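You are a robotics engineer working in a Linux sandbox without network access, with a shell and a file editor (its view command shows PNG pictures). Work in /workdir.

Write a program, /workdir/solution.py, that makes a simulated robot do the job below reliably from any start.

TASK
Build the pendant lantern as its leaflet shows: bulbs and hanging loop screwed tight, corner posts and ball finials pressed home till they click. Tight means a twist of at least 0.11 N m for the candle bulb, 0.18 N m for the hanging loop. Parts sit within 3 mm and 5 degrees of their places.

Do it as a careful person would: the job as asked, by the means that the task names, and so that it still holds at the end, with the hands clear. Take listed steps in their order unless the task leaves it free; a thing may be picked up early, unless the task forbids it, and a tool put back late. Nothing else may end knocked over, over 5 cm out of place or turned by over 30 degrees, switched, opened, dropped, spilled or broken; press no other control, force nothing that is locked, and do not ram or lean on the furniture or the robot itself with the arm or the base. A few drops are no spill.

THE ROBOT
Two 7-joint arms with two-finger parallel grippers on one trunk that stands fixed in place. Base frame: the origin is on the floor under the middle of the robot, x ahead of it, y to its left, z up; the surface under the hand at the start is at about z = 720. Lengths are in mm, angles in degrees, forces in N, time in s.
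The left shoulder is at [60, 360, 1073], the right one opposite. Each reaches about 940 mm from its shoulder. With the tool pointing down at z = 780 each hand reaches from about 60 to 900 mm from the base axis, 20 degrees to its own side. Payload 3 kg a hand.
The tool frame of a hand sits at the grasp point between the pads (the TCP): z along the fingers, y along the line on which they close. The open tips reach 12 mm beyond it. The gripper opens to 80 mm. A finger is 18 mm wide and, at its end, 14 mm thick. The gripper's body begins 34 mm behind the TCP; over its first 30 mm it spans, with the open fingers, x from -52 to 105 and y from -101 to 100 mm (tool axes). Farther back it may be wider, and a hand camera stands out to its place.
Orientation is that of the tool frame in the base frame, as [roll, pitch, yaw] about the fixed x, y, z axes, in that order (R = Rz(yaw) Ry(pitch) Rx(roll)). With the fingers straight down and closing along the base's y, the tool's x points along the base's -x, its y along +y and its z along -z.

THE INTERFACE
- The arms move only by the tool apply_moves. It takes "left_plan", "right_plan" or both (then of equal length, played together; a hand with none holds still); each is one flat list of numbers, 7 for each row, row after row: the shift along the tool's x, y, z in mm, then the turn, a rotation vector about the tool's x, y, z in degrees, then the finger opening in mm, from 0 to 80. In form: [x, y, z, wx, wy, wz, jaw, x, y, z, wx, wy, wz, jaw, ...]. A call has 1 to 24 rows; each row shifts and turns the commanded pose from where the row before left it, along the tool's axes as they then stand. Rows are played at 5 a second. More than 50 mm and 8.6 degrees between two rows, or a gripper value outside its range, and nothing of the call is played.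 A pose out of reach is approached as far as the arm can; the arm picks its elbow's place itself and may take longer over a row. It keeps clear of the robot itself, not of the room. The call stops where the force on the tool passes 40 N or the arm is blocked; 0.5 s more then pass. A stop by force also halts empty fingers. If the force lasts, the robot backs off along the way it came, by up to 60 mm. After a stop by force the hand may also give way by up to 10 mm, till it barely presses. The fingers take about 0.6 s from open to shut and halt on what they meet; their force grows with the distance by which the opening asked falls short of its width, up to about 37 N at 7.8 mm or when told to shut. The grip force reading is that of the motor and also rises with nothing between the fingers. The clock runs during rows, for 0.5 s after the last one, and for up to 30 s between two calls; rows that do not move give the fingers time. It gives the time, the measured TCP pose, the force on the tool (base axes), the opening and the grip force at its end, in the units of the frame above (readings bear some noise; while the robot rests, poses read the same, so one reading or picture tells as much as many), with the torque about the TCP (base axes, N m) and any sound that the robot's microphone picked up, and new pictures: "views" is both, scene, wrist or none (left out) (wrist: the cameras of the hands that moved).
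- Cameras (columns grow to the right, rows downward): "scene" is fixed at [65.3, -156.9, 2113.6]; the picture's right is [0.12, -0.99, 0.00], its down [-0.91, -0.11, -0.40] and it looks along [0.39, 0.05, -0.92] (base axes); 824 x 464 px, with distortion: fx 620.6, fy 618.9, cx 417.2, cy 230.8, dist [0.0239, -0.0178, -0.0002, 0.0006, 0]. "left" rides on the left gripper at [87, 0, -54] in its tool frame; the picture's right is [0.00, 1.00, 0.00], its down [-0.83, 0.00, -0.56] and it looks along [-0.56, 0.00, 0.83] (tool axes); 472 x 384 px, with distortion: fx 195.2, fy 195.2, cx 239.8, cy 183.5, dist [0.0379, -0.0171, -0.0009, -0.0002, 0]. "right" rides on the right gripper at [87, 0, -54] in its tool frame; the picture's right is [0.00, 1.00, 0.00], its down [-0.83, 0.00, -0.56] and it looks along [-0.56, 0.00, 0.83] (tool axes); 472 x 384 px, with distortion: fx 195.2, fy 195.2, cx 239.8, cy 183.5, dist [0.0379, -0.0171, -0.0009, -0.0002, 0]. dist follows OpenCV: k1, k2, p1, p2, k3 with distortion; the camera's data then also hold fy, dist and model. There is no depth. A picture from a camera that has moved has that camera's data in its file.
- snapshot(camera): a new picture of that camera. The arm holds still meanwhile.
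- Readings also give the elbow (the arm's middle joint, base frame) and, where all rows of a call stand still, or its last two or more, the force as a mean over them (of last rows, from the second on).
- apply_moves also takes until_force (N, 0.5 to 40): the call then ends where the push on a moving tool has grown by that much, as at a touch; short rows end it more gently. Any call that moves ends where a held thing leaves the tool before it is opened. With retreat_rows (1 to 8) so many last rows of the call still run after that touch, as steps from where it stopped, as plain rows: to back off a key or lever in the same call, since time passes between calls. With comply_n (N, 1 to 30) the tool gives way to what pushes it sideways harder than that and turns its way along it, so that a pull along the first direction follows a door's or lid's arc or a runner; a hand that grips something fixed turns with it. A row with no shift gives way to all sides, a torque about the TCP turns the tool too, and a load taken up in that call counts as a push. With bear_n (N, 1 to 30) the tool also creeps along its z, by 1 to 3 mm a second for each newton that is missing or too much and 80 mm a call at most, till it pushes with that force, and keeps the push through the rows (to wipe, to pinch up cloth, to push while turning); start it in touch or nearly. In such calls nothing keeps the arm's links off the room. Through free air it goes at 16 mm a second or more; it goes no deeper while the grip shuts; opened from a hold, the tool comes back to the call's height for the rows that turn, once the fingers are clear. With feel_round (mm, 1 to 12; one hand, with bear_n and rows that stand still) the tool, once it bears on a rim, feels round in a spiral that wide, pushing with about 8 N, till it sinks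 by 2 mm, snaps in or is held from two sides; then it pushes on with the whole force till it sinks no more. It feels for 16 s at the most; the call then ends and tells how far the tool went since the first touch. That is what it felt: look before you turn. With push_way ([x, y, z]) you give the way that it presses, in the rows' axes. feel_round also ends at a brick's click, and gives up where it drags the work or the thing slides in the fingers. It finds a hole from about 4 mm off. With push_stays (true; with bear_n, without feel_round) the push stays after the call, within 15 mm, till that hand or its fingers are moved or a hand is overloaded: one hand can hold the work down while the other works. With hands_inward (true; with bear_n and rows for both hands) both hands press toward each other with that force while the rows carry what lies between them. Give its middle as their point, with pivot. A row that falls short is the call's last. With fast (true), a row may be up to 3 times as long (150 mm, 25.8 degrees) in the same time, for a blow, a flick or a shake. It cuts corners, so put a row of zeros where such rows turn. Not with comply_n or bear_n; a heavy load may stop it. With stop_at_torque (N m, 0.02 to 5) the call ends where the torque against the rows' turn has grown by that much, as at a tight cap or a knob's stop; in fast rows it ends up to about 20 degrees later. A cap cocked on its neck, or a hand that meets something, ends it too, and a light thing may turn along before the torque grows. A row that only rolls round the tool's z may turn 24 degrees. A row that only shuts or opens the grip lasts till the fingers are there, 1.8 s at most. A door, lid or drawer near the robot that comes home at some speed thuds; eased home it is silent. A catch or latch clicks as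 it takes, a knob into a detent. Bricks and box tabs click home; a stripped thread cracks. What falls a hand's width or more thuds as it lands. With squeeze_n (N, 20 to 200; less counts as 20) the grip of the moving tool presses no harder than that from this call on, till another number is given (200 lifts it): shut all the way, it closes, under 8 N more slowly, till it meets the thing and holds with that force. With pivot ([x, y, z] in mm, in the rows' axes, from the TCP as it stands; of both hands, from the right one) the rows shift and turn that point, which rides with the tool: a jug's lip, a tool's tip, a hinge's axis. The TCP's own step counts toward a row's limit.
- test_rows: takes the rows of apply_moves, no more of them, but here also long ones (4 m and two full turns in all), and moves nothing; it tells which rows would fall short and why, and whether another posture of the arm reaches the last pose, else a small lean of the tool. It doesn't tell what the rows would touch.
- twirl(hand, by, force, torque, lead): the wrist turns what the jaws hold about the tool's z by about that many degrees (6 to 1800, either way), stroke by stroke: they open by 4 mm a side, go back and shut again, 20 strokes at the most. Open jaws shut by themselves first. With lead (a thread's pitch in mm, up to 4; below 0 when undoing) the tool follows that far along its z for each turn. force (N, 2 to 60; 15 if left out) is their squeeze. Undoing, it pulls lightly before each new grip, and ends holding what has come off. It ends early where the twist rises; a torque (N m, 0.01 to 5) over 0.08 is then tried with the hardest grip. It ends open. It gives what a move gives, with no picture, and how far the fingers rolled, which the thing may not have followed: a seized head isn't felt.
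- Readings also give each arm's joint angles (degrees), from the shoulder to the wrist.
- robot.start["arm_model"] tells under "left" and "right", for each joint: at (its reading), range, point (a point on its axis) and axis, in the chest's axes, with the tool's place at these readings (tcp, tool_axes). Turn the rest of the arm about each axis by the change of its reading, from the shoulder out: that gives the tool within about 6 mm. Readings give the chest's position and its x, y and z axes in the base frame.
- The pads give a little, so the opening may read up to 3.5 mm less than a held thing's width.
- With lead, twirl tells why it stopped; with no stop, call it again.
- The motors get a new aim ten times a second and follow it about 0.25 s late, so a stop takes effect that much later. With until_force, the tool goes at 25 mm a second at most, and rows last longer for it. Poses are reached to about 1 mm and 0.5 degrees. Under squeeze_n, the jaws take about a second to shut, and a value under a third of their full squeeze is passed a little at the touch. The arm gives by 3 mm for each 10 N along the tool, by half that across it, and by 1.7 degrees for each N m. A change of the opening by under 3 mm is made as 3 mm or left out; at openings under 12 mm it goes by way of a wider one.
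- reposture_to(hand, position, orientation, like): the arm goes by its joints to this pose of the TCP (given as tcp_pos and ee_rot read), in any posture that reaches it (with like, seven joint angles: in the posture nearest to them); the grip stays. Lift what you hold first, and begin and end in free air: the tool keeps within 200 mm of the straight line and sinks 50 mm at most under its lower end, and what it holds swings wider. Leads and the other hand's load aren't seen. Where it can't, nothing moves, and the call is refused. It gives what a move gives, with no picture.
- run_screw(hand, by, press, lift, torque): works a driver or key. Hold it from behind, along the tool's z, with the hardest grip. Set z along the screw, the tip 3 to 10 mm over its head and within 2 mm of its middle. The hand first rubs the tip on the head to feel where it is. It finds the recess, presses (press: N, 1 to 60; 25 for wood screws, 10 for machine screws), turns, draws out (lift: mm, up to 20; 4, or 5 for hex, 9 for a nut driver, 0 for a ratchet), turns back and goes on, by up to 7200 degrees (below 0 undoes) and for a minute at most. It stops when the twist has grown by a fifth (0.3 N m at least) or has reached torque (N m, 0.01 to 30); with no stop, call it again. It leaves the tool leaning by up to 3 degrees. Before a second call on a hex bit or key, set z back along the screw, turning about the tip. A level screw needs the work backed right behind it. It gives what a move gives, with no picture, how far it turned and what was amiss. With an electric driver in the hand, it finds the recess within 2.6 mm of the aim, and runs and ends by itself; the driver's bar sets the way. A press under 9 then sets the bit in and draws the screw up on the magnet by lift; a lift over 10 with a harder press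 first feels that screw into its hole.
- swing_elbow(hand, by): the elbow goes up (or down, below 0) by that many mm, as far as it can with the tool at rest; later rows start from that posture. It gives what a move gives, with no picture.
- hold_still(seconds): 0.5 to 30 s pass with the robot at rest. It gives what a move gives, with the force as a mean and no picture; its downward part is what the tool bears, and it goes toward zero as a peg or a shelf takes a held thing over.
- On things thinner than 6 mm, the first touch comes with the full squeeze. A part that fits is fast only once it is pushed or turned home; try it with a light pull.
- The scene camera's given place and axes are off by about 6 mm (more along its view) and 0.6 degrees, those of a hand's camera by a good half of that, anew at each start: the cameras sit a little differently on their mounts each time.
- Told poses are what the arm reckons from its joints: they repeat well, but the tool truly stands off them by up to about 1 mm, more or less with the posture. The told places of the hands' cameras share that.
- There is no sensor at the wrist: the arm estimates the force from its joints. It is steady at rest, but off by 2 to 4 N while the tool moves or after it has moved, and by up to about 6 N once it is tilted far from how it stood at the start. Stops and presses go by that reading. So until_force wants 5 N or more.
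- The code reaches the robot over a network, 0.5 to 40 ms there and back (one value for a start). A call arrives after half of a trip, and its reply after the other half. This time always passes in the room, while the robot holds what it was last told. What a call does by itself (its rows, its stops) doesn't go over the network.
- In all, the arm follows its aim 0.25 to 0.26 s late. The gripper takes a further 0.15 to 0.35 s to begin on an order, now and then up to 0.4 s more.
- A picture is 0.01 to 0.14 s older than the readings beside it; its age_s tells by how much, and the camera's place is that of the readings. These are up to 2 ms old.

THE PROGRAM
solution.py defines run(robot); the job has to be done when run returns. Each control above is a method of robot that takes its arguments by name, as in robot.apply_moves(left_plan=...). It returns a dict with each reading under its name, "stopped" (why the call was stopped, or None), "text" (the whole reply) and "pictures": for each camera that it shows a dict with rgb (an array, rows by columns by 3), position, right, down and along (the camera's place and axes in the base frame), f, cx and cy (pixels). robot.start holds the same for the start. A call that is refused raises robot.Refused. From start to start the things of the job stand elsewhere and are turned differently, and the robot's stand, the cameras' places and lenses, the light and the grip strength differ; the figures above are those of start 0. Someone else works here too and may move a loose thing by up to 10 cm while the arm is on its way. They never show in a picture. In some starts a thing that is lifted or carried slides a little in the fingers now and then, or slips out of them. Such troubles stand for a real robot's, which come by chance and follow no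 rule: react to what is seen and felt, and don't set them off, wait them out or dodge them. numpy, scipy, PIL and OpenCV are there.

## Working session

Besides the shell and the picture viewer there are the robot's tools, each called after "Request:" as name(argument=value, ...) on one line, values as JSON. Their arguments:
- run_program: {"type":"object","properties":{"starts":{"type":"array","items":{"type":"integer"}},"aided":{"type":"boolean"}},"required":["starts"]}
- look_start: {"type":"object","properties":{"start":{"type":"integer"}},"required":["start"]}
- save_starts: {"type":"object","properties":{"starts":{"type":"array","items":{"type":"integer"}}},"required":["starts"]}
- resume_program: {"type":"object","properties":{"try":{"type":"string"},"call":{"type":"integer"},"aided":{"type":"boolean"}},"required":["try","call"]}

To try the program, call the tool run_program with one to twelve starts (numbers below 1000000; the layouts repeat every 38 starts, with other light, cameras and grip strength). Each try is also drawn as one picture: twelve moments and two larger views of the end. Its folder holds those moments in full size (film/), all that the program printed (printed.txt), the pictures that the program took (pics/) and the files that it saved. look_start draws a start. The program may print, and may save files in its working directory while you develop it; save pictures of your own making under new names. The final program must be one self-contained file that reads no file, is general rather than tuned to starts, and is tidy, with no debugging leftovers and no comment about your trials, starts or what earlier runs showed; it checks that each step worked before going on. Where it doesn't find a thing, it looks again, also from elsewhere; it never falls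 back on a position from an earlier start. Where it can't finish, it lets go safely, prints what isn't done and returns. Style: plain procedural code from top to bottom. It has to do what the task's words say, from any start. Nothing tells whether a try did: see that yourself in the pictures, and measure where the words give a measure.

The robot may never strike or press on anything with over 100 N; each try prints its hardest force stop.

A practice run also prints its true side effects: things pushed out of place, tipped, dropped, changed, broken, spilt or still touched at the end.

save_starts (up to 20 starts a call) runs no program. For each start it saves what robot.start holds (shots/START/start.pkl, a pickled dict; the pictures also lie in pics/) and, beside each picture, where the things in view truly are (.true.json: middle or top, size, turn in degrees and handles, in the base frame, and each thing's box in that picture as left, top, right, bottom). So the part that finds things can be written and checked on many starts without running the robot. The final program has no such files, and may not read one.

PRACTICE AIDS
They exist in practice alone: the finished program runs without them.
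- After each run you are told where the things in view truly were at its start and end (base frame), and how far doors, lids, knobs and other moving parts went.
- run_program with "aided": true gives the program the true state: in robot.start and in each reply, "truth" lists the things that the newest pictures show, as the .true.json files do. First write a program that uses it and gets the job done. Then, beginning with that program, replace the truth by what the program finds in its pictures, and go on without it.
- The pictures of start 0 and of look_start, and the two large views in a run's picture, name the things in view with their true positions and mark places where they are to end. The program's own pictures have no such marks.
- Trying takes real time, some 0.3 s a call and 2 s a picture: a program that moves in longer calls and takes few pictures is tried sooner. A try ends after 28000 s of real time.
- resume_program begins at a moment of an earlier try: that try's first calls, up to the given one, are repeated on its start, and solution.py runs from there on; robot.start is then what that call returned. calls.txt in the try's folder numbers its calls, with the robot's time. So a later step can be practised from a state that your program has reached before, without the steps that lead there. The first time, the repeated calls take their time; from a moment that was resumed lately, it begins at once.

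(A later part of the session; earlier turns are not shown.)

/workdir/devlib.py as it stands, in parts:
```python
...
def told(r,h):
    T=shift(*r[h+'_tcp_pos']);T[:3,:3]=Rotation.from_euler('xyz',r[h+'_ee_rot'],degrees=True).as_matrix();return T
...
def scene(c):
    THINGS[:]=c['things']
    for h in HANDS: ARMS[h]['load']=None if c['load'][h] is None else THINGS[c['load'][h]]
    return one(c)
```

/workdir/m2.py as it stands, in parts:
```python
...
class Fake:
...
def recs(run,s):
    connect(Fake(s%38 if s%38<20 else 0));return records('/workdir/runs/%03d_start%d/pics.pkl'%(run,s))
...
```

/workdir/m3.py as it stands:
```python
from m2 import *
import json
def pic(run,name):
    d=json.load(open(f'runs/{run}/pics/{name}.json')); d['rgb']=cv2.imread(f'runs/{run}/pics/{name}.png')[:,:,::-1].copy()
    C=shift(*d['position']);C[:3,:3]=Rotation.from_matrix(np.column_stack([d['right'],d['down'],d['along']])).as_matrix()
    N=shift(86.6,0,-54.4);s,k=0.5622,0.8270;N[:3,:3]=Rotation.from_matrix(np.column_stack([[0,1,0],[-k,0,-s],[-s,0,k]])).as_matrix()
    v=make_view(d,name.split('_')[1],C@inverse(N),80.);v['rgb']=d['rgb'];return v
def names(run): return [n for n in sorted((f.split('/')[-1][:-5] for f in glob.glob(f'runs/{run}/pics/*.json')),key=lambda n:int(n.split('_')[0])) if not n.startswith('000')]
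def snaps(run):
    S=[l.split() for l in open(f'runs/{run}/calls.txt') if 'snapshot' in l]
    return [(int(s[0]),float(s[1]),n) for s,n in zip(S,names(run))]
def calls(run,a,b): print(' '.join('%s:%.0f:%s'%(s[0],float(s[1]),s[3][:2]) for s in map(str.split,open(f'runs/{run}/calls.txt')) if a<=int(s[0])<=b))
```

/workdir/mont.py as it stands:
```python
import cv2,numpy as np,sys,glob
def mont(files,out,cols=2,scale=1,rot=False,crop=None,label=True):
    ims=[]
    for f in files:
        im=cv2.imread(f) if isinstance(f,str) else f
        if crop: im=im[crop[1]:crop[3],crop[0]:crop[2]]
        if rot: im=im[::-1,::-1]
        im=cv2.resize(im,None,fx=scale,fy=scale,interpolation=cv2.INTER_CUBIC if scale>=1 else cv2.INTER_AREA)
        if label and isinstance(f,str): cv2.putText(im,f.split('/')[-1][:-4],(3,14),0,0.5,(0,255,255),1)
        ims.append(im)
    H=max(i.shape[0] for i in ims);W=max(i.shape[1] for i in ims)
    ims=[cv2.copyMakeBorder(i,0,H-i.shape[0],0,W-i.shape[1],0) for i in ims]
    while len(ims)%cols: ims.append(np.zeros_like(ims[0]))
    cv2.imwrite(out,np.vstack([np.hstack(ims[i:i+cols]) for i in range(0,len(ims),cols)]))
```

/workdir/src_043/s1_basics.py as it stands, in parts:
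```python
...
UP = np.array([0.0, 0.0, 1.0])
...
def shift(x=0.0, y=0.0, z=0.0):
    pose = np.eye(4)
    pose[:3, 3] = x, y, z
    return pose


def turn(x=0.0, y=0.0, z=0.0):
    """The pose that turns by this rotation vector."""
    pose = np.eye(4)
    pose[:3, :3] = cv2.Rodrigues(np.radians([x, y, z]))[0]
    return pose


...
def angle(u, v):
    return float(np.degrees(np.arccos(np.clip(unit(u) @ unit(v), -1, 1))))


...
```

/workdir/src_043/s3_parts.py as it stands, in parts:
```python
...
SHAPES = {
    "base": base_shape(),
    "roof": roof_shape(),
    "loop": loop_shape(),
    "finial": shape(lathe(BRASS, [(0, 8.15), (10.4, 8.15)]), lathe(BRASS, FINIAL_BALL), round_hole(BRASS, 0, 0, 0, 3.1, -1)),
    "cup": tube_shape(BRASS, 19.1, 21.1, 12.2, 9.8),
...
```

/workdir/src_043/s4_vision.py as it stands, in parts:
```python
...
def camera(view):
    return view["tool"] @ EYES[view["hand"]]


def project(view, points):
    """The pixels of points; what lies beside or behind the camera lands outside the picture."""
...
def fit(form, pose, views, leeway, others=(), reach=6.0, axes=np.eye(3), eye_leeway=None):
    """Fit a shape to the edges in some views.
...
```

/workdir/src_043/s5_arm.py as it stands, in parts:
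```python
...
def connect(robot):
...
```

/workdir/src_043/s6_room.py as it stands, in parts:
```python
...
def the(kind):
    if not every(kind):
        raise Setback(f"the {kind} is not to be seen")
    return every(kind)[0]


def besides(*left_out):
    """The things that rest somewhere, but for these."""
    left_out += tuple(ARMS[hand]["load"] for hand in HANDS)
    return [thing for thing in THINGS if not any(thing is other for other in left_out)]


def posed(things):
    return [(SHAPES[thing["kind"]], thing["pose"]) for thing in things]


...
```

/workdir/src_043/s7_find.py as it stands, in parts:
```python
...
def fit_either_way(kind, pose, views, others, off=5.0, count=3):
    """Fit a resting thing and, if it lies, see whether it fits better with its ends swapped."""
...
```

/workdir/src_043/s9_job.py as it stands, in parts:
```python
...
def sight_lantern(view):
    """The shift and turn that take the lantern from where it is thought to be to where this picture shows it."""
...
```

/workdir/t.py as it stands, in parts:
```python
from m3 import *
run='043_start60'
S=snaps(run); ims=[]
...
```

View /workdir/v/a.png

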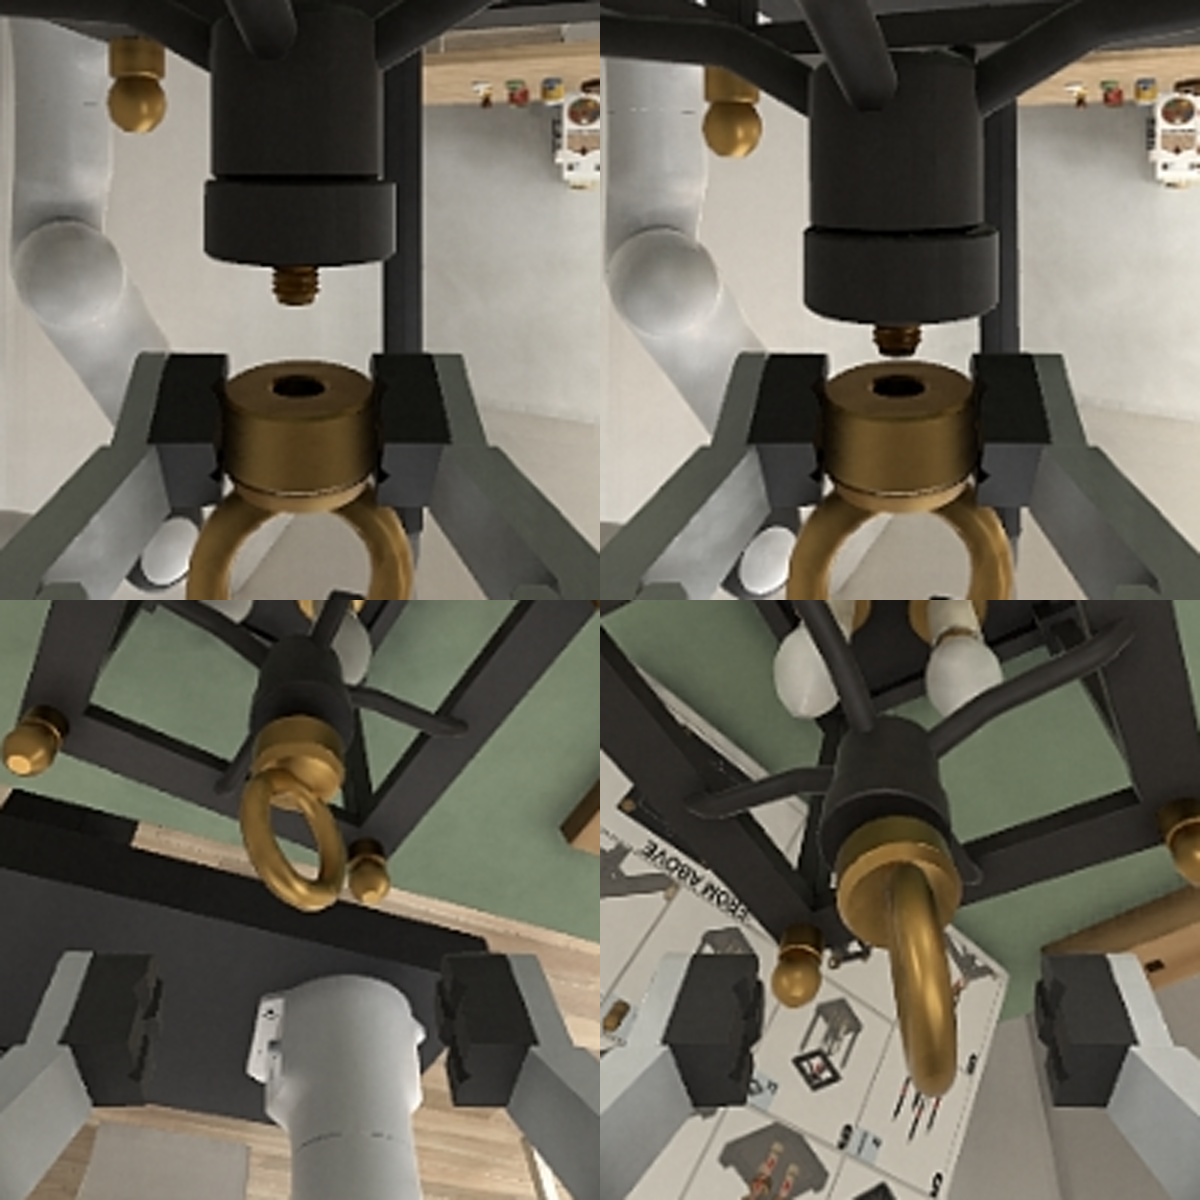

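```bash
cd /workdir && cat loops.py; cat devlib.py | head -70; cat devhook.py | head -80; ls runs | awk -F_ '{print $1}' | uniq -c | tail -16
```

```text
import re,glob,sys
out=[]
for d in sorted(sum((glob.glob('runs/%03d_*'%int(r)) for r in sys.argv[2:]),[])):
    T=open(d+'/trace.txt').read().split('\nPLAN ')[1:]
    for p in T:
        if not p.startswith(sys.argv[1]): continue
        l=p.split('\n')[0];tilt=float(re.search(r'tilt ([\d.]+)',l)[1]);dr=float(re.search(r'dir (\S+)',l)[1]);y,le,ro=map(float,re.search(r'pick \[([^\]]*)',l)[1].split())
        m=[x for x in re.finditer(r"squeeze_n.: 200\}.* w ([\d.]+) ([\d.]+)",p) if float(x[2])>15]
        if not m: continue
        sb=re.search('SETBACK (.{30})',p)
        off=(y-dr+180)%360-180
        out.append((tilt>45,round(abs(off)/10)*10 if tilt>45 else 0,round(le),m[0][1],'X' if sb else ''))
import collections
g=collections.defaultdict(list)
for o in out: g[o[:3]].append(o[3]+o[4])
for k in sorted(g): print(k,' '.join(g[k]) if len(g[k])<14 else '%d picks; X: %s; %s..%s'%(len(g[k]),[x for x in g[k] if 'X' in x],min(g[k]),max(g[k])))
import pickle,time
from mont import mont
np.set_printoptions(precision=2,suppress=True,linewidth=200)
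def told(r,h):
    T=shift(*r[h+'_tcp_pos']);T[:3,:3]=Rotation.from_euler('xyz',r[h+'_ee_rot'],degrees=True).as_matrix();return T
def load(path,usecam=False):
    V=[]
    for c in records(path):
        h=c['hand'];T=told(c['read'],h)
        if usecam:
            C=shift(*c['position']);C[:3,:3]=Rotation.from_matrix(np.column_stack([c['right'],c['down'],c['along']])).as_matrix()
            N=shift(86.6,0,-54.4);s,k=0.5622,0.8270;N[:3,:3]=Rotation.from_matrix(np.column_stack([[0,1,0],[-k,0,-s],[-s,0,k]])).as_matrix()
            T=C@inverse(N)
        v=make_view(c,h,T,c['read'][h+'_grip_width']);v['rgb']=c['rgb'];v['tag']=c['tag'];v['rec']=c;V.append(v)
    return V
def overlay(view,items,size=560,pad=12,others=(),gamma=.7,full=False):
    pts=[]
    for form,pose in items:
        rows=edge_points(view,form,pose,list(others))
        if len(rows)<1: continue
        px,w,g=across_edges(view,carry(pose,rows[:,:3]),rows[:,3:6]@pose[:3,:3].T)
        gap,cl=find_edges(view,px,w,rows[:,6],rows[:,7],2)
        pts+=[(p,(0,255,0) if (abs(a)<.8 and c>.2) else (0,0,255) if c>.2 else (255,128,0)) for p,a,c in zip(px,gap,cl)]
    if pts and not full:
        A=np.array([p for p,_ in pts]);c=(A.min(0)+A.max(0))/2;r=(A.max(0)-A.min(0)).max()/2+pad
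    else: c=np.array([236,192.]);r=236
    s=size/2/r;M=np.array([[s,0,size/2-c[0]*s],[0,s,size/2-c[1]*s]])
    im=cv2.warpAffine(((view['rgb'][:,:,::-1]/255.)**gamma*255).astype(np.uint8),M,(size,size),flags=cv2.INTER_CUBIC)
    for p,col in pts: cv2.circle(im,tuple(np.round((p*s+M[:,2])*4).astype(int).tolist()),4,col,-1,cv2.LINE_AA,2)
    return im
def desc(T): 
    return '%s tilt %.1f dir %.0f yaw %.1f'%(T[:3,3],angle(T[:3,2],UP),heading(T[:3,2]),heading(T[:3,0]))
def fit_dims(maker,params,free,poses,groups,leeway,eye=False,reaches=(6,6,4,4,3,2,2,1.5,1.5,1.5),prior=5):
    """poses: list of poses; groups: list of view lists; joint Gauss-Newton incl. shape params"""
    params=dict(params);poses=list(poses);n=len(free);m=len(poses)
    sig=np.hstack([np.full(n,prior),np.tile(leeway,m),[4,4,4,1,1,1] if eye else np.zeros(6)]);K=1/np.maximum(sig,1e-4)**2
    from scipy.spatial import cKDTree
    for span in reaches:
        form=maker(**params);forms=[maker(**{**params,k:params[k]+.002}) for k in free]
        J=[];G=[];C=[]
        for j,(pose,views) in enumerate(zip(poses,groups)):
            for v in views:
                rows=edge_points(v,form,pose,[])
                if len(rows)<4: continue
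                P=carry(pose,rows[:,:3]);N=rows[:,3:6]@pose[:3,:3].T;E=camera(v)
                px,w,g=across_edges(v,P,N);gap,cl=find_edges(v,px,w,rows[:,6],rows[:,7],span)
                A=np.zeros((len(P),len(sig)))
                for i,f2 in enumerate(forms):
                    r2=edge_points(v,f2,pose,[]);d,ix=cKDTree(r2[:,:6]).query(rows[:,:6])
                    A[:,i]=np.where(d<.02,((r2[ix,:3]-rows[:,:3])*rows[:,3:6]).sum(1)/.002*g,0)
                pull=N*g[:,None]
                A[:,n+6*j:n+6*j+6]=np.hstack([pull,np.radians(np.cross(P-pose[:3,3],pull))])
                A[:,-6:]=np.hstack([-pull@E[:3,:3],-np.radians(np.cross(P-E[:3,3],pull))@E[:3,:3]])
                J.append(A);G.append(gap);C.append(cl)
        J=np.vstack(J);G=np.hstack(G);C=np.hstack(C);st=np.zeros(len(sig))
        for sc in(span,span/2,span/3):
            W=2*C/(1+((G-J@st)/sc)**2)**2;H=(J.T*W)@J+np.diag(K);st=np.linalg.solve(H,J.T@(W*G))
        for i,k in enumerate(free): params[k]+=st[i]
        for j in range(m): poses[j]=nudged(poses[j],st[n+6*j:n+6*j+6],poses[j][:3,3].copy())
        if eye: h=groups[0][0]['hand'];EYES[h]=EYES[h]@shift(*st[-6:-3])@turn(*st[-3:])
    res=(G-J@st)[C>.2];sd=np.sqrt(np.diag(np.linalg.inv(H)))
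    print('med|res| %.3f agree %.2f'%(np.median(abs(res)),np.mean((abs(G-J@st)<.8)&(C>.2))),{k:'%.2f±%.2f'%(params[k],s) for k,s in zip(free,sd)})
    for p in poses: print('   ',desc(p))
    return params,poses

def records(path):
    out=[]
    with open(path,'rb') as f:
        while True:
            try: x=pickle.load(f)

# ---- development logging
import pickle, time, traceback
np.set_printoptions(precision=1, suppress=True, linewidth=250)
LOG = []
NCALL = [0]
TRACE = open('trace.txt', 'w')
def desc(T):
    return '%s tilt %.1f dir %.0f yaw %.1f' % (T[:3, 3], angle(T[:3, 2], UP), heading(T[:3, 2]), heading(T[:3, 0]))
def note(*a):
    print(*a, file=TRACE, flush=True)
_command = command
def command(name, **a):
    h = a.get('hand') or ('left' if 'left_plan' in a else 'right')
    NCALL[0] += 1
    try:
        r = _command(name, **a)
    except Setback as e:
        note('#%d REFUSED' % NCALL[0], e); raise
    opts = {k: v for k, v in a.items() if not k.endswith('_plan') and k not in ('hand', 'position', 'orientation', 'like')}
    extra = {k: v for k, v in r.items() if not k.startswith(('left_', 'right_', 'chest', 'left joints', 'right joints')) and k not in ('text', 'time', 'truth', 'pictures', 'stopped') and not k.startswith('stopped')}
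    note('#%d t%.0f %s %s' % (NCALL[0], r['time'], h[0], name if name != 'apply_moves' else len(a[h + '_plan']) // 7), opts or '', reading(h, 'tcp_pos'), hand_angles(h, tool_pose(h)), 'F', reading(h, 'force'), 'w', r[h + '_grip_width'], r[h + '_finger_force'], 'q', reading(h, 'joint angles').round().astype(int), r['stopped'] or '', extra or '')
    return r
def look(hand):
    settle(hand)
    NCALL[0] += 1
    r = LINK["robot"].snapshot(camera=hand)
    picture = r["pictures"][hand]
    rec = dict(picture, hand=hand, tag=NCALL[0], read={k: v for k, v in LINK['readings'].items() if k not in ('pictures', 'text', 'truth')}, eyes=dict(EYES), tints=dict(TINTS), things=[dict(t) for t in THINGS], truth=r.get('truth'), load={h: next((i for i, t in enumerate(THINGS) if t is ARMS[h]['load']), None) for h in HANDS}, who=[f.name for f in traceback.extract_stack()[-4:-1]])
    with open('pics.pkl', 'ab') as f: pickle.dump(rec, f)
    note('#%d look %d' % (NCALL[0], len(LOG)), rec['who']); LOG.append(r.get('truth'))
    t = ARMS[hand]['load']
    if t is not None:
        P = tool_pose(hand) @ t['grip']; m = middle_of(t['kind'], P); tr = true_near(TN.get(t['kind'], t['kind']), m)
        if tr: note('   held', t['kind'], 'true-belief in tool', (tr[0] - m) @ tool_pose(hand)[:3, :3], 'tilt %.1f/%.1f' % (angle(P[:3, 2], UP), tr[1]))
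    return make_view(picture, hand, tool_pose(hand), float(reading(hand, "grip_width")))
def true_near(name, p):
    ts = [t for t in (LOG[-1] or []) if name in t['name']]
    if ts:
        t = min(ts, key=lambda t: np.linalg.norm(np.array(t['centre']) - p)); return t['centre'], t['tilt'], t['yaw']
def checkpoint(name=''):
    pickle.dump(dict(THINGS=THINGS, TINTS=TINTS, EYES=EYES, ARMS=ARMS, ROOM={k: v for k, v in ROOM.items() if k != 'backdrops' or name in ('scanned', 'surveyed')}, FAILED=FAILED, n=NCALL[0], read={k: v for k, v in LINK['readings'].items() if k not in ('pictures', 'text', 'truth')}), open('state_%d.pkl' % NCALL[0], 'wb'))
    note('CHECKPOINT', NCALL[0], name)
def restore(robot):
    import base64, zlib
    s = pickle.loads(zlib.decompress(base64.b64decode(STATE)))
    THINGS[:] = s['THINGS']; EYES.update(s['EYES']); TINTS.update(s['TINTS']); ARMS.update(s['ARMS']); ROOM.update(s['ROOM']); NCALL[0] = s['n']
    LINK.update(robot=robot, readings=robot.start)
    if 'right_tcp_pos' not in robot.start:
        LINK['readings'] = robot.hold_still(seconds=0.5); NCALL[0] += 1

TN = {'base': 'lantern base', 'roof': 'lantern roof'}
_fit = fit
def fit(form, pose, views, *a, **k):
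    p, ag = _fit(form, pose, views, *a, **k)
    who = [f.name for f in traceback.extract_stack()[-7:-1]]
    if 'locate' not in who and 'identify' not in who:
        kind = next((n for n, f in SHAPES.items() if f is form), '?')
        m = carry(p, form['middle']); t = true_near(TN.get(kind, kind), m)
        tr = 'ERR %s tilt %.1f/%.1f' % (m - t[0], angle(p[:3, 2], UP), t[1]) if t and np.linalg.norm(m - t[0]) < 30 else ''
        note('   fit', kind, [w for w in who if w not in ('<genexpr>', 'fit_resting', 'fit_either_way')][-1], 'moved', m - carry(pose, form['middle']), turn_between(pose, p), 'agree %.2f' % ag, tr)
    return p, ag

_run = run
def run(robot):
    if "STATE" in globals():
        restore(robot); build(globals().get('UNSURE', False)); withdraw()
    else:
        _run(robot)
_peck_in = peck_in
def peck_in(hand, tool, depth, pecks):
    n = NCALL[0]; ok = _peck_in(hand, tool, depth, pecks)
    note('   PECKS', ARMS[hand]['load']['kind'], (NCALL[0] - n + 1) // 3, ok); return ok
_identify = identify
def identify(kind, cloud, views):
    n = len(THINGS); _identify(kind, cloud, views)
    note('IDENTIFY', kind, cloud.mean(0), len(cloud), len(views), desc(THINGS[-1]['pose']) if len(THINGS) > n else None, true_near(TN.get(kind, kind), cloud.mean(0)))
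      8 029
     12 030
      1 031
      9 032
     12 033
      1 034
      1 035
     12 036
      1 037
     12 038
     12 039
      1 040
      1 041
      1 042
     12 043
      1 044
```

```bash
cd /workdir && cat > x3.py <<'EOF'
from m2 import *
import sys
for d in sorted(glob.glob('runs/03[368]_*')):
    run,s=int(d[5:8]),int(d.split('start')[1])
    if not os.path.exists(d+'/pics.pkl'): continue
    R=recs(run,s)
    idx=[i for i,r in enumerate(R) if r['who'][-1]=='screw_tight' and any(t['kind']=='collar' and t['seat'] is not None for t in r['things'])]
    for i in idx:
        r=R[i];v=scene(r);L=the('loop');roof=the('roof')
        tl=[t for t in r['truth'] or [] if 'loop' in t['name']];tr=[t for t in r['truth'] or [] if 'roof' in t['name']]
        p1,a1=fit_either_way('loop',L['pose'],[v],posed(besides(L)),4)
        ax=(sight_lantern(v)@roof['pose'])[:3,3]
        p2,a2=fit(SHAPES['loop'],L['pose'],[v],[2,2,.7,6,6,10],posed(besides(L)),8)
        ins=R[i-1];lean=angle(told(ins['read'],ins['hand'])[:3,2],-UP)
        print(d[5:],'lean %2.0f w%.0f'%(lean,ins['read'][ins['hand']+'_grip_width']),'true',(np.array(tl[0]['centre'])-tr[0]['centre'],tl[0]['tilt'],tl[0]['foot_top_z']) if tl and tr else None,'| up',(p1[:3,3]-ax)[:2].round(1),'%.2f'%a1,'| free',(p2[:3,3]-ax).round(1),'tilt %.1f %.2f'%(angle(p2[:3,2],UP),a2))
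EOF
sed -i '1a note=lambda *a:None' x3.py; python3 x3.py
```

```text
Traceback (most recent call last):
  File "/workdir/x3.py", line 13, in <module>
    ax=(sight_lantern(v)@roof['pose'])[:3,3]
        ~~~~~~~~~~~~~^^^
  File "/workdir/src/s9_job.py", line 166, in sight_lantern
    note('   SIGHT', host["kind"], len(edge_points(view, form, host["pose"], others)), '%.2f' % agree)
    ^^^^
NameError: name 'note' is not defined. Did you mean: 'None'?
```

```bash
cd /workdir && sed -i '1s/.*/exec(open("m2.py").read())/' x3.py; python3 x3.py
```

```text
033_start0 lean 76 w24 true None | up [ 0.4 -0.1] 0.86 | free [ 0.5 -0.  69.7] tilt 0.6 0.83
033_start1 lean 56 w24 true None | up [-0. -0.] 0.84 | free [ 0.   0.  69.7] tilt 0.1 0.83
033_start12 lean 90 w24 true None | up [-0.7 -0.5] 0.74 | free [-0.5  0.  69.3] tilt 1.6 0.73
033_start13 lean 90 w24 true None | up [-0.1  0.2] 0.84 | free [ 0.5  0.1 69.6] tilt 2.5 0.84
033_start14 lean 75 w24 true None | up [-0.  0.] 0.75 | free [-0.  -0.1 69.5] tilt 1.3 0.76
033_start19 lean 55 w24 true None | up [0.4 0.3] 0.67 | free [ 0.3  0.3 70.1] tilt 0.8 0.69
033_start2 lean 76 w24 true None | up [ 0.1 -0.1] 0.77 | free [ 0.6  0.3 69.4] tilt 2.8 0.79
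033_start4 lean 90 w24 true None | up [-0.5  0.1] 0.79 | free [-0.   0.2 69.3] tilt 0.9 0.82
033_start43 lean 90 w24 true None | up [-0.1  0.1] 0.92 | free [ 0.4  0.2 69.5] tilt 2.2 0.92
033_start48 lean 90 w24 true None | up [-0.5 -0. ] 0.88 | free [-0.3  0.1 69.4] tilt 0.4 0.86
033_start6 lean 55 w24 true None | up [ 0.2 -0.1] 0.84 | free [ 0.2  0.1 69.9] tilt 0.5 0.81
033_start9 lean 56 w24 true None | up [-0.5  0. ] 0.88 | free [-0.7 -0.3 70.4] tilt 1.2 0.88
036_start38 lean 75 w24 true None | up [0.2 0.1] 0.79 | free [ 0.1  0.3 69. ] tilt 0.5 0.76
036_start39 lean 90 w24 true None | up [-0.2  0.1] 0.74 | free [ 0.   0.4 69.6] tilt 1.8 0.80
036_start40 lean 76 w24 true None | up [-0. -0.] 0.82 | free [ 0.3  0.3 69.8] tilt 1.8 0.80
036_start42 lean 89 w24 true None | up [-0.5  0.2] 0.65 | free [-0.9  0.8 69.3] tilt 2.1 0.64
036_start44 lean 55 w24 true None | up [ 0.2 -0.2] 0.87 | free [ 0.6  0.  70.1] tilt 1.9 0.81
036_start45 lean 75 w24 true None | up [-0.6 -0. ] 0.76 | free [-0.4 -0.  69. ] tilt 1.1 0.79
036_start46 lean 90 w24 true None | up [-0.2 -0.1] 0.76 | free [-0.  -0.1 69.5] tilt 1.2 0.80
036_start49 lean 56 w24 true None | up [-0.2  0.2] 0.81 | free [ 0.2  0.3 70. ] tilt 2.0 0.80
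036_start50 lean 90 w24 true None | up [-0.   0.1] 0.78 | free [ 0.5  0.3 69.6] tilt 2.9 0.87
036_start51 lean 90 w24 true None | up [0.  0.4] 0.56 | free [ 0.6 -0.1 69.5] tilt 1.8 0.61
038_start52 lean 90 w24 true None | up [0.  0.1] 0.88 | free [ 0.2  0.  69.5] tilt 0.6 0.88
038_start53 lean 55 w24 true None | up [0.3 0. ] 0.86 | free [ 0.5  0.  70.1] tilt 0.9 0.85
038_start54 lean 90 w24 true None | up [-0.1  0. ] 0.76 | free [ 0.1  0.1 69.3] tilt 1.2 0.81
038_start55 lean 75 w24 true None | up [-0.1 -0.3] 0.97 | free [-0.4 -0.6 70. ] tilt 1.3 0.97
038_start56 lean 90 w24 true None | up [-0.2  0.1] 0.75 | free [-0.2  0.2 69.4] tilt 0.2 0.77
038_start57 lean 55 w24 true None | up [0. 0.] 0.84 | free [ 0.1  0.1 69.8] tilt 0.6 0.84
038_start79 lean 56 w24 true None | up [-0.   0.1] 0.86 | free [ 0.2  0.1 69.7] tilt 1.2 0.85
038_start81 lean 91 w24 true None | up [-0.  -0.4] 0.80 | free [ 0.5 -0.3 69.4] tilt 2.6 0.85
038_start83 lean 56 w24 true None | up [0.3 0.3] 0.79 | free [ 0.5  0.3 70.1] tilt 2.2 0.79
038_start84 lean 90 w24 true None | up [0.1 0. ] 0.77 | free [ 0.3  0.2 69.8] tilt 2.1 0.73
038_start85 lean 91 w24 true None | up [-0.3  0.2] 0.83 | free [ 0.1  0.4 69.6] tilt 0.7 0.80
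038_start86 lean 76 w24 true None | up [0.1 0. ] 0.79 | free [ 0.  -0.2 69.9] tilt 0.3 0.79
```

```bash
cd /workdir && for d in runs/03[68]_*; do echo -n "${d:5} "; grep -B2 "PECKS loop" $d/trace.txt | head -2 | sed -e "s/{'until_force': [0-9.]*}//; s/ q \[[^]]*\]//; s/^#[0-9]* t[0-9]* //" | cut -c1-110 | tr '\n' '|'; echo; done; grep -A22 "PECKS loop" runs/038_start53/trace.txt | cut -c1-230
```

```text
036_start38 r 1  [ 673.4 -145.6  983.3] [105.2  75.    0.2] F [-1.  -2.5 -0.1] w 24.4 24.8  |r 3  [ 673.9 -145.8  979.5] [105.2  75.1   0.2] F [-0.7 -7.   0. ] w 24.4 25.4  |
036_start39 r 1  [606.2 -15.4 983.6] [147.7  90.   -0. ] F [ 6.3  1.  -2.7] w 24.1 37.8  |r 3  [606.1 -15.4 980.5] [147.7  90.   -0.1] F [ 4.6 -0.5 -3.2] w 24.1 37.4  |
036_start40 r 1  [544.8 -33.  984.6] [104.   76.4  -0.1] F [ 1.1 -0.1 -0.1] w 24.4 26.4  |r 3  [545.1 -32.8 980.7] [104.   76.4  -0. ] F [1.3 0.2 0. ] w 24.4 26.1  |
036_start41 
036_start42 r 1  [658.8  62.9 983. ] [157.1  89.3   0.2] F [ 0.5 -3.6  0.7] w 24.4 27.5  |r 3  [658.7  62.5 980.1] [157.   89.3   0.2] F [-1.1 -4.3  0.5] w 24.4 26.9  |
036_start44 r 1  [673.9 -69.8 984.2] [ 94.9 -55.6  -0.3] F [ 1.8 -2.4  3.1] w 24.3 30.9  |r 3  [674.1 -70.  981.2] [ 94.9 -55.7  -0.3] F [ 0.9 -2.1  4.9] w 24.3 31.7  |
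036_start45 r 1  [673.  -79.2 984.2] [163.2  75.1  -0.1] F [ 1.6  0.6 -2.5] w 24.5 27.0  |r 3  [672.9 -78.9 979.7] [163.2  75.1  -0. ] F [ 0.9  1.  -3.5] w 24.5 26.8  |
036_start46 r 1  [569.2 -76.1 981.6] [-65.5  90.    0.1] F [-1.7 -2.4 -3.8] w 24.2 28.7  {'hardest press of base, trunk or|r 3  [569.  -75.9 978.4] [-65.5  90.    0.1] F [-0.4 -2.  -3.6] w 24.2 27.8  {'hardest press of base, trunk or|
036_start47 
036_start49 r 1  [715.  -51.4 986. ] [ 89.2 -55.7   0.1] F [-2.5  1.7  1.6] w 24.5 23.5  |r 3  [714.7 -51.4 982.1] [ 89.3 -55.7   0.1] F [-2.4  0.8  0.2] w 24.5 23.9  |
036_start50 r 1  [661.1  -0.2 983.3] [130.8  89.9   0. ] F [-0.1  3.6 -3.5] w 24.1 31.0  |r 3  [661.    0.2 979.6] [130.7  89.9   0.1] F [-0.4  3.4 -3.1] w 24.1 30.9  |
036_start51 r 1  [ 533.7 -152.2  983.9] [116.9  89.9  -0. ] F [-2.3  2.   0.2] w 24.2 30.9  |r 3  [ 533.6 -152.1  980.4] [116.9  89.9   0. ] F [-3.6  3.3  0.6] w 24.2 30.6  |
038_start52 r 1  [ 661.5 -134.6  983.2] [124.1  90.   -0. ] F [ 1.3 -2.1 -4.6] w 24.1 41.0  |r 3  [ 661.5 -134.9  979.4] [124.1  90.    0. ] F [ 1.5 -1.7 -4.3] w 24.1 41.1  |
038_start53 r 1  [ 616.8 -174.8  983.8] [107.2 -55.2  -0.1] F [-0.2 -0.2 -0.3] w 24.4 37.9  |r 3  [ 616.7 -174.9  981.3] [107.3 -55.2  -0.1] F [-0.7 -1.   4.2] w 24.4 37.5  |
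038_start54 r 1  [682.   67.3 982.9] [146.3  90.2   0.1] F [-2.1  2.6 -1.1] w 24.1 36.4  |r 3  [681.9  67.4 979.6] [146.4  90.2   0.1] F [-2.8  3.   0.2] w 24.1 35.9  |
038_start55 r 1  [740.   14.6 983. ] [163.3  75.3  -0.3] F [-0.6 -3.1  0.4] w 24.2 28.4  |r 3  [740.   14.8 979.4] [163.3  75.3  -0.2] F [-0.2 -2.9  2.4] w 24.2 27.9  |
038_start56 r 1  [ 621.5 -148.6  984.4] [136.4  90.    0. ] F [-3.  -0.8 -3.2] w 24.0 37.9  |r 3  [ 621.3 -148.4  980.4] [136.4  90.    0. ] F [-3.4 -0.5 -4.1] w 24.0 37.7  |
038_start57 r 1  [ 565.6 -123.7  984.8] [114.8 -55.2  -0. ] F [ 1.1  0.9 -1.1] w 24.4 34.1  |r 3  [ 565.6 -123.8  981.7] [114.8 -55.2  -0. ] F [ 1.7 -0.3  0.6] w 24.4 34.0  |
038_start79 r 1  [699.9 -62.6 984.4] [ 74.2 -55.6  -0.2] F [0.1 4.1 0.8] w 24.3 28.7  |r 3  [700.  -62.7 981.2] [ 74.2 -55.6  -0.2] F [-0.8  4.3  2.8] w 24.3 28.1  |
038_start81 r 1  [628.  -12.  982.3] [-51.7  90.8   0.2] F [ 1.  -2.8  4.4] w 24.2 24.1  |r 3  [628.4 -12.3 979.4] [-51.7  90.8   0.2] F [ 1.7 -3.2  6. ] w 24.5 23.8  |
038_start83 r 1  [680.  -86.7 983.5] [ 88.1 -55.9   0. ] F [ 0.2 -1.5 -1.6] w 24.3 40.6  |r 3  [679.6 -87.2 981.4] [ 88.2 -56.   -0.1] F [ 0.3 -0.7  1.5] w 24.3 40.3  |
038_start84 r 1  [571.3 -78.8 984. ] [-64.5  90.    0. ] F [0.  1.7 1.7] w 24.0 41.8  {'stops so far': 1}|r 3  [571.3 -79.  980.4] [-64.5  90.   -0. ] F [-0.1  0.9  1. ] w 24.0 42.2  {'stops so far': 1}|
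038_start85 r 1  [721.8  -4.9 982.3] [160.8  90.7  -0.2] F [0.4 2.7 0.3] w 24.2 29.7  |r 3  [721.7  -4.7 978.9] [160.8  90.6  -0.3] F [0.  2.3 0.7] w 24.2 30.2  |
038_start86 l 1  [674.9   3.6 983.9] [90.3 75.7  0.1] F [-0.8  1.8  0.1] w 24.3 31.9  |l 3  [675.    3.7 980.8] [90.4 75.7  0.1] F [-1.1  2.4  2.1] w 24.3 31.7  |
   PECKS loop 1 True
#834 t1775 r 4 {'squeeze_n': 200} [ 616.9 -175.1  980.2] [107.3 -54.8   0.1] F [ 1.  -0.2  0.6] w 51.3 0.1 q [ -14   22   20  110   49   72 -128]  
#835 t1777 r 6  [ 616.2 -175.3 1024.8] [107.3 -54.8   0.1] F [ 0.3 -1.   1.2] w 51.3 0.1 q [ -15   18   20  110   49   76 -125]  
CHECKPOINT 835 screw
#836 t1781 r 15  [ 615.9 -172.  1061.2] [193.6  -0.1   0.2] F [ 1.   0.1 -1.8] w 48.4 0.1 q [  -5    8   25  111   -4   62 -172]  
#837 t1782 r 1  [ 615.9 -172.  1061.2] [193.5  -0.1   0.1] F [ 0.9  0.  -1.6] w 48.4 0.0 q [  -5    8   25  111   -4   62 -172]  
#838 look 164 ['build', 'build_in', 'screw_tight']
   fit loop look_again moved [-0.1  1.4  0. ] [0.  0.  4.2] agree 0.86 
#839 t1784 r 9 {'until_force': 10.0} [ 615.9 -171.7 1015.6] [193.5  -0.1   0.2] F [ 1.  -0.8 -0.4] w 48.4 0.1 q [  -5   11   24  114   -6   56 -171]  
#840 t1789 r 23  [ 616.1 -171.8 1015.9] [21.2 -0.1  0.2] F [ 2.5 -0.9 -0.5] w 48.4 0.1 q [  8  10  11 114  -2  56  -1]  
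#841 t1798 r twirl {'by': 98.01346898239795, 'force': 15, 'lead': 1.5, 'torque': 0.3} [ 615.4 -172.2 1015.6] [-76.7   0.    0.2] F [ 1.7 -0.2  1. ] w 13.6 0.0 q [ 15  10   4 115  -1  56  96]  {'fingers rolled': 98.0, 'strokes': 2}
#842 t1800 r 4 {'squeeze_n': 200} [ 615.5 -172.2 1015.6] [-76.7   0.    0.2] F [ 1.7 -0.2  1.1] w 47.6 0.1 q [ 15  10   4 115  -1  56  96]  
#843 t1805 r 24  [ 615.6 -171.4 1015.9] [96.6  0.2  0. ] F [ 1.1 -0.2 -1.8] w 47.6 0.1 q [  3  10  16 114  -4  56 -75]  
#844 t1806 r 1  [ 615.6 -171.6 1015.9] [103.3   0.2   0. ] F [ 1.1 -0.8 -0.2] w 47.6 0.1 q [  3  10  17 114  -4  56 -82]  
#845 t1816 r twirl {'by': 178.0, 'force': 15, 'lead': 1.5, 'torque': 0.3} [ 615.4 -171.4 1015.2] [-74.3  -0.1  -0.2] F [ 0.1 -0.9 -1.2] w 13.3 0.1 q [ 15  10   4 114  -1  56  94]  {'fingers rolled': 178.0, 'strokes': 2}
#846 t1818 r 4 {'squeeze_n': 200} [ 615.4 -171.4 1015.2] [-74.3  -0.1  -0.2] F [ 0.1 -1.  -1.3] w 48.4 0.2 q [ 15  10   4 114  -1  56  94]  
#847 t1823 r 24  [ 615.6 -171.4 1015. ] [98.3  0.1 -0.1] F [ 0.6 -1.  -1.1] w 48.4 0.1 q [  3  10  16 115  -4  56 -77]  
#848 t1824 r 1  [ 615.5 -171.2 1015.1] [105.7   0.1  -0.2] F [ 1.9 -0.7 -0.1] w 48.4 0.1 q [  3  10  17 115  -4  56 -84]  
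#849 t1834 r twirl {'by': 178.0, 'force': 15, 'lead': 1.5, 'torque': 0.3} [ 615.5 -171.7 1014.3] [-72.2  -0.1   0.1] F [ 0.7 -0.4 -0.8] w 13.6 0.0 q [ 16  10   3 115  -1  55  92]  {'fingers rolled': 178.0, 'strokes': 2}
#850 t1836 r 4 {'squeeze_n': 200} [ 615.6 -171.7 1014.3] [-72.2  -0.1   0.1] F [ 0.7 -0.4 -0.7] w 47.6 0.0 q [ 16  10   3 115  -1  55  92]  
#851 t1841 r 24  [ 615.4 -171.2 1013.9] [100.5   0.1   0.2] F [ 1.2  0.  -0.2] w 47.6 0.0 q [  3  10  16 114  -4  56 -79]  
#852 t1842 r 1  [ 615.5 -171.4 1013.9] [107.5   0.1   0.2] F [ 0.4  1.2 -0.6] w 47.6 0.0 q [  3  10  16 114  -4  56 -86]  
#853 t1852 r twirl {'by': 178.0, 'force': 15, 'lead': 1.5, 'torque': 0.3} [ 615.5 -171.5 1013.3] [-70.4   0.2  -0.1] F [ 1.8  0.2 -1.7] w 13.6 0.1 q [ 16  10   3 115   0  56  90]  {'fingers rolled': 178.0, 'strokes': 2}
```

```bash
cd /workdir && cat > x2.py <<'EOF'
exec(open("m2.py").read());exec(open("m3.py").read().split('\n',1)[1]);note=lambda *a:None
connect(Fake(0))
S=[s for s in snaps('043_start60') if s[0]>815]
print(len(S))
base=shift(513,-143,720)@turn(z=-98)
I=[]
for s in S[:75]:
    v=pic('043_start60',s[2]);p=project(v,np.array([[513,-143,750.]]))[0]
    d=np.linalg.norm(camera(v)[:3,3]-(513,-143,750))
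    if 60<p[0]<412 and 30<p[1]<300:
        r=195*170/d;k=400/2/r
        im=cv2.warpAffine(((v['rgb'][:,:,::-1]/255.)**.7*255).astype(np.uint8),np.array([[k,0,200-p[0]*k],[0,k,200-p[1]*k]]),(400,400),flags=cv2.INTER_CUBIC)
        cv2.putText(im,s[2],(3,15),0,.5,(0,0,255),1);I.append(im)
print(len(I));I=(I+[0*I[0]]*12)[:12]
cv2.imwrite('v/a.png',np.vstack([np.hstack(I[i:i+4]) for i in (0,4,8)]))
EOF
python3 x2.py
```

```text
317
24
```

View /workdir/v/a.png

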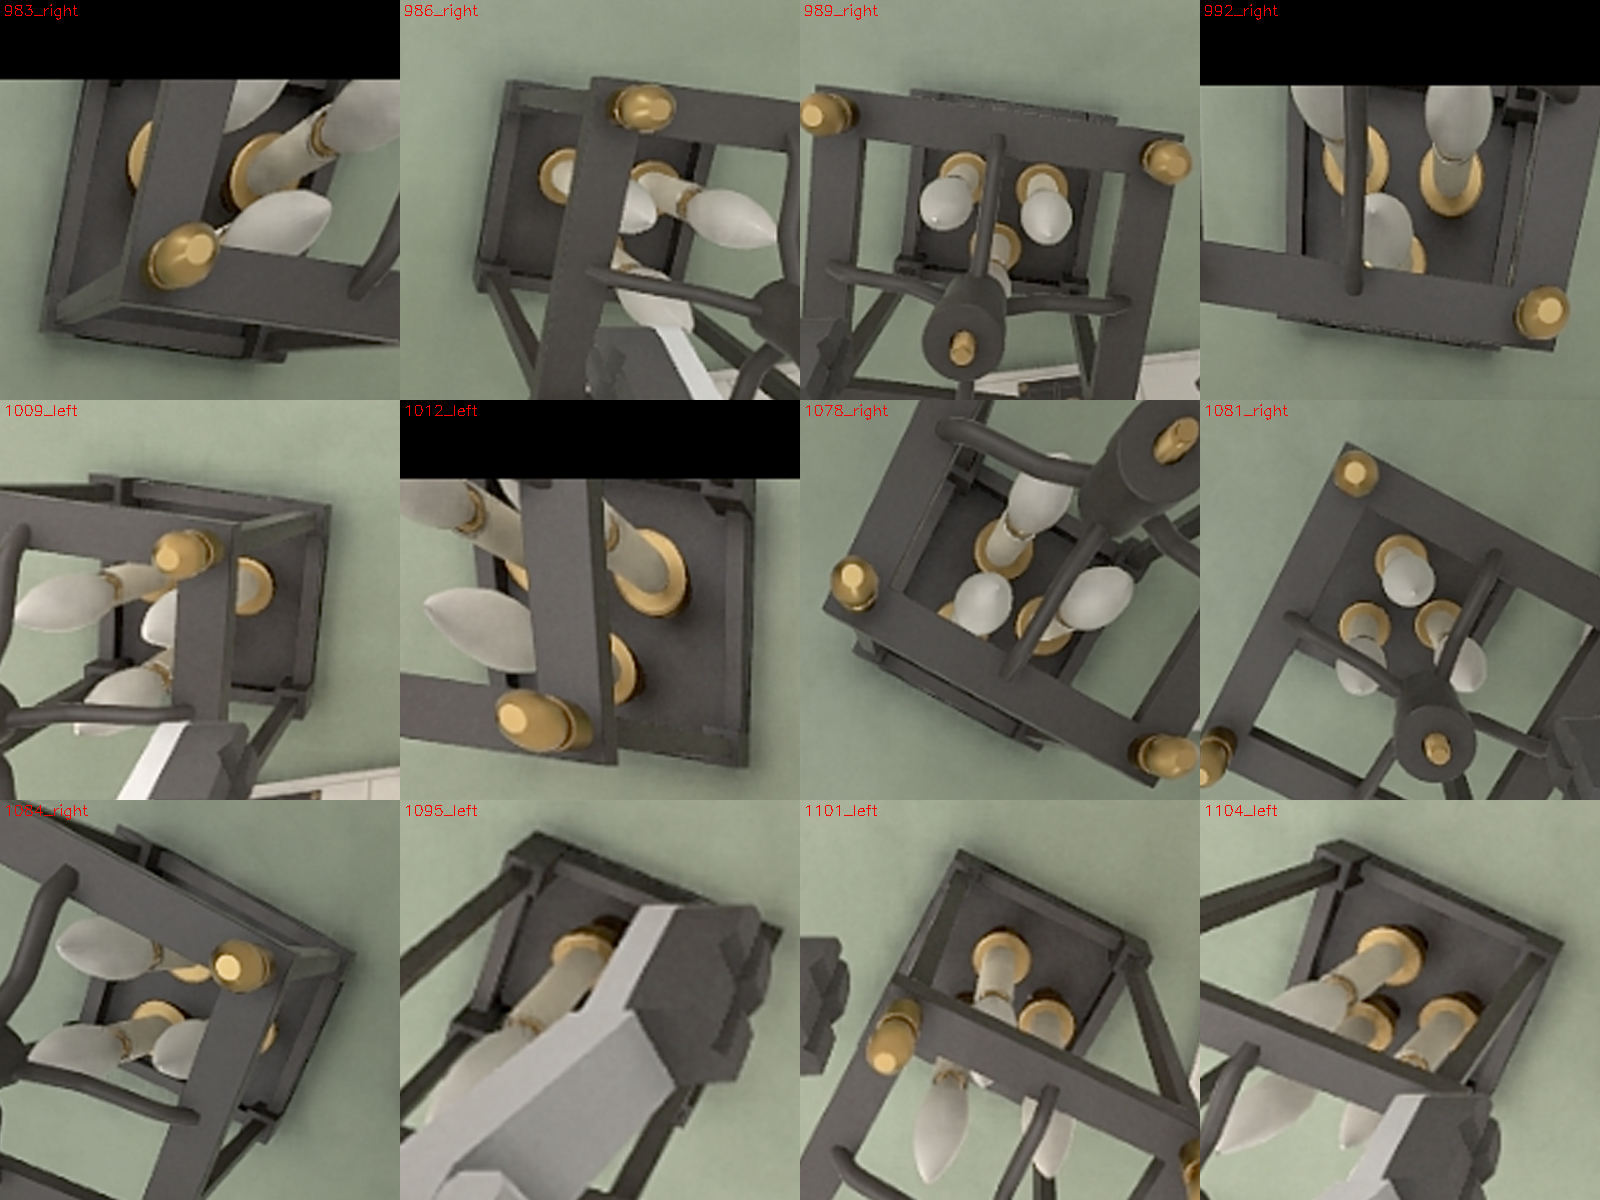

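```bash
cd /workdir && cat > x2.py <<'EOF'
exec(open("m2.py").read());exec(open("m3.py").read().split('\n',1)[1]);note=lambda *a:None
S=[s for s in snaps('043_start60') if s[0]>815]
N=[s[2] for s in S[:12]];N=[N[i] for i in (0,1,2,5,6,7,8,11)]+['1147_right']
I=[]
for n in N:
    im=cv2.imread(f'runs/043_start60/pics/{n}.png');cv2.putText(im,n,(3,15),0,.5,(0,0,255),1);I.append(cv2.resize(im,None,fx=1.15,fy=1.15))
cv2.imwrite('v/a.png',np.vstack([np.hstack(I[i:i+3]) for i in (0,3,6)]))
EOF
python3 x2.py
```

```text
(no output)
```

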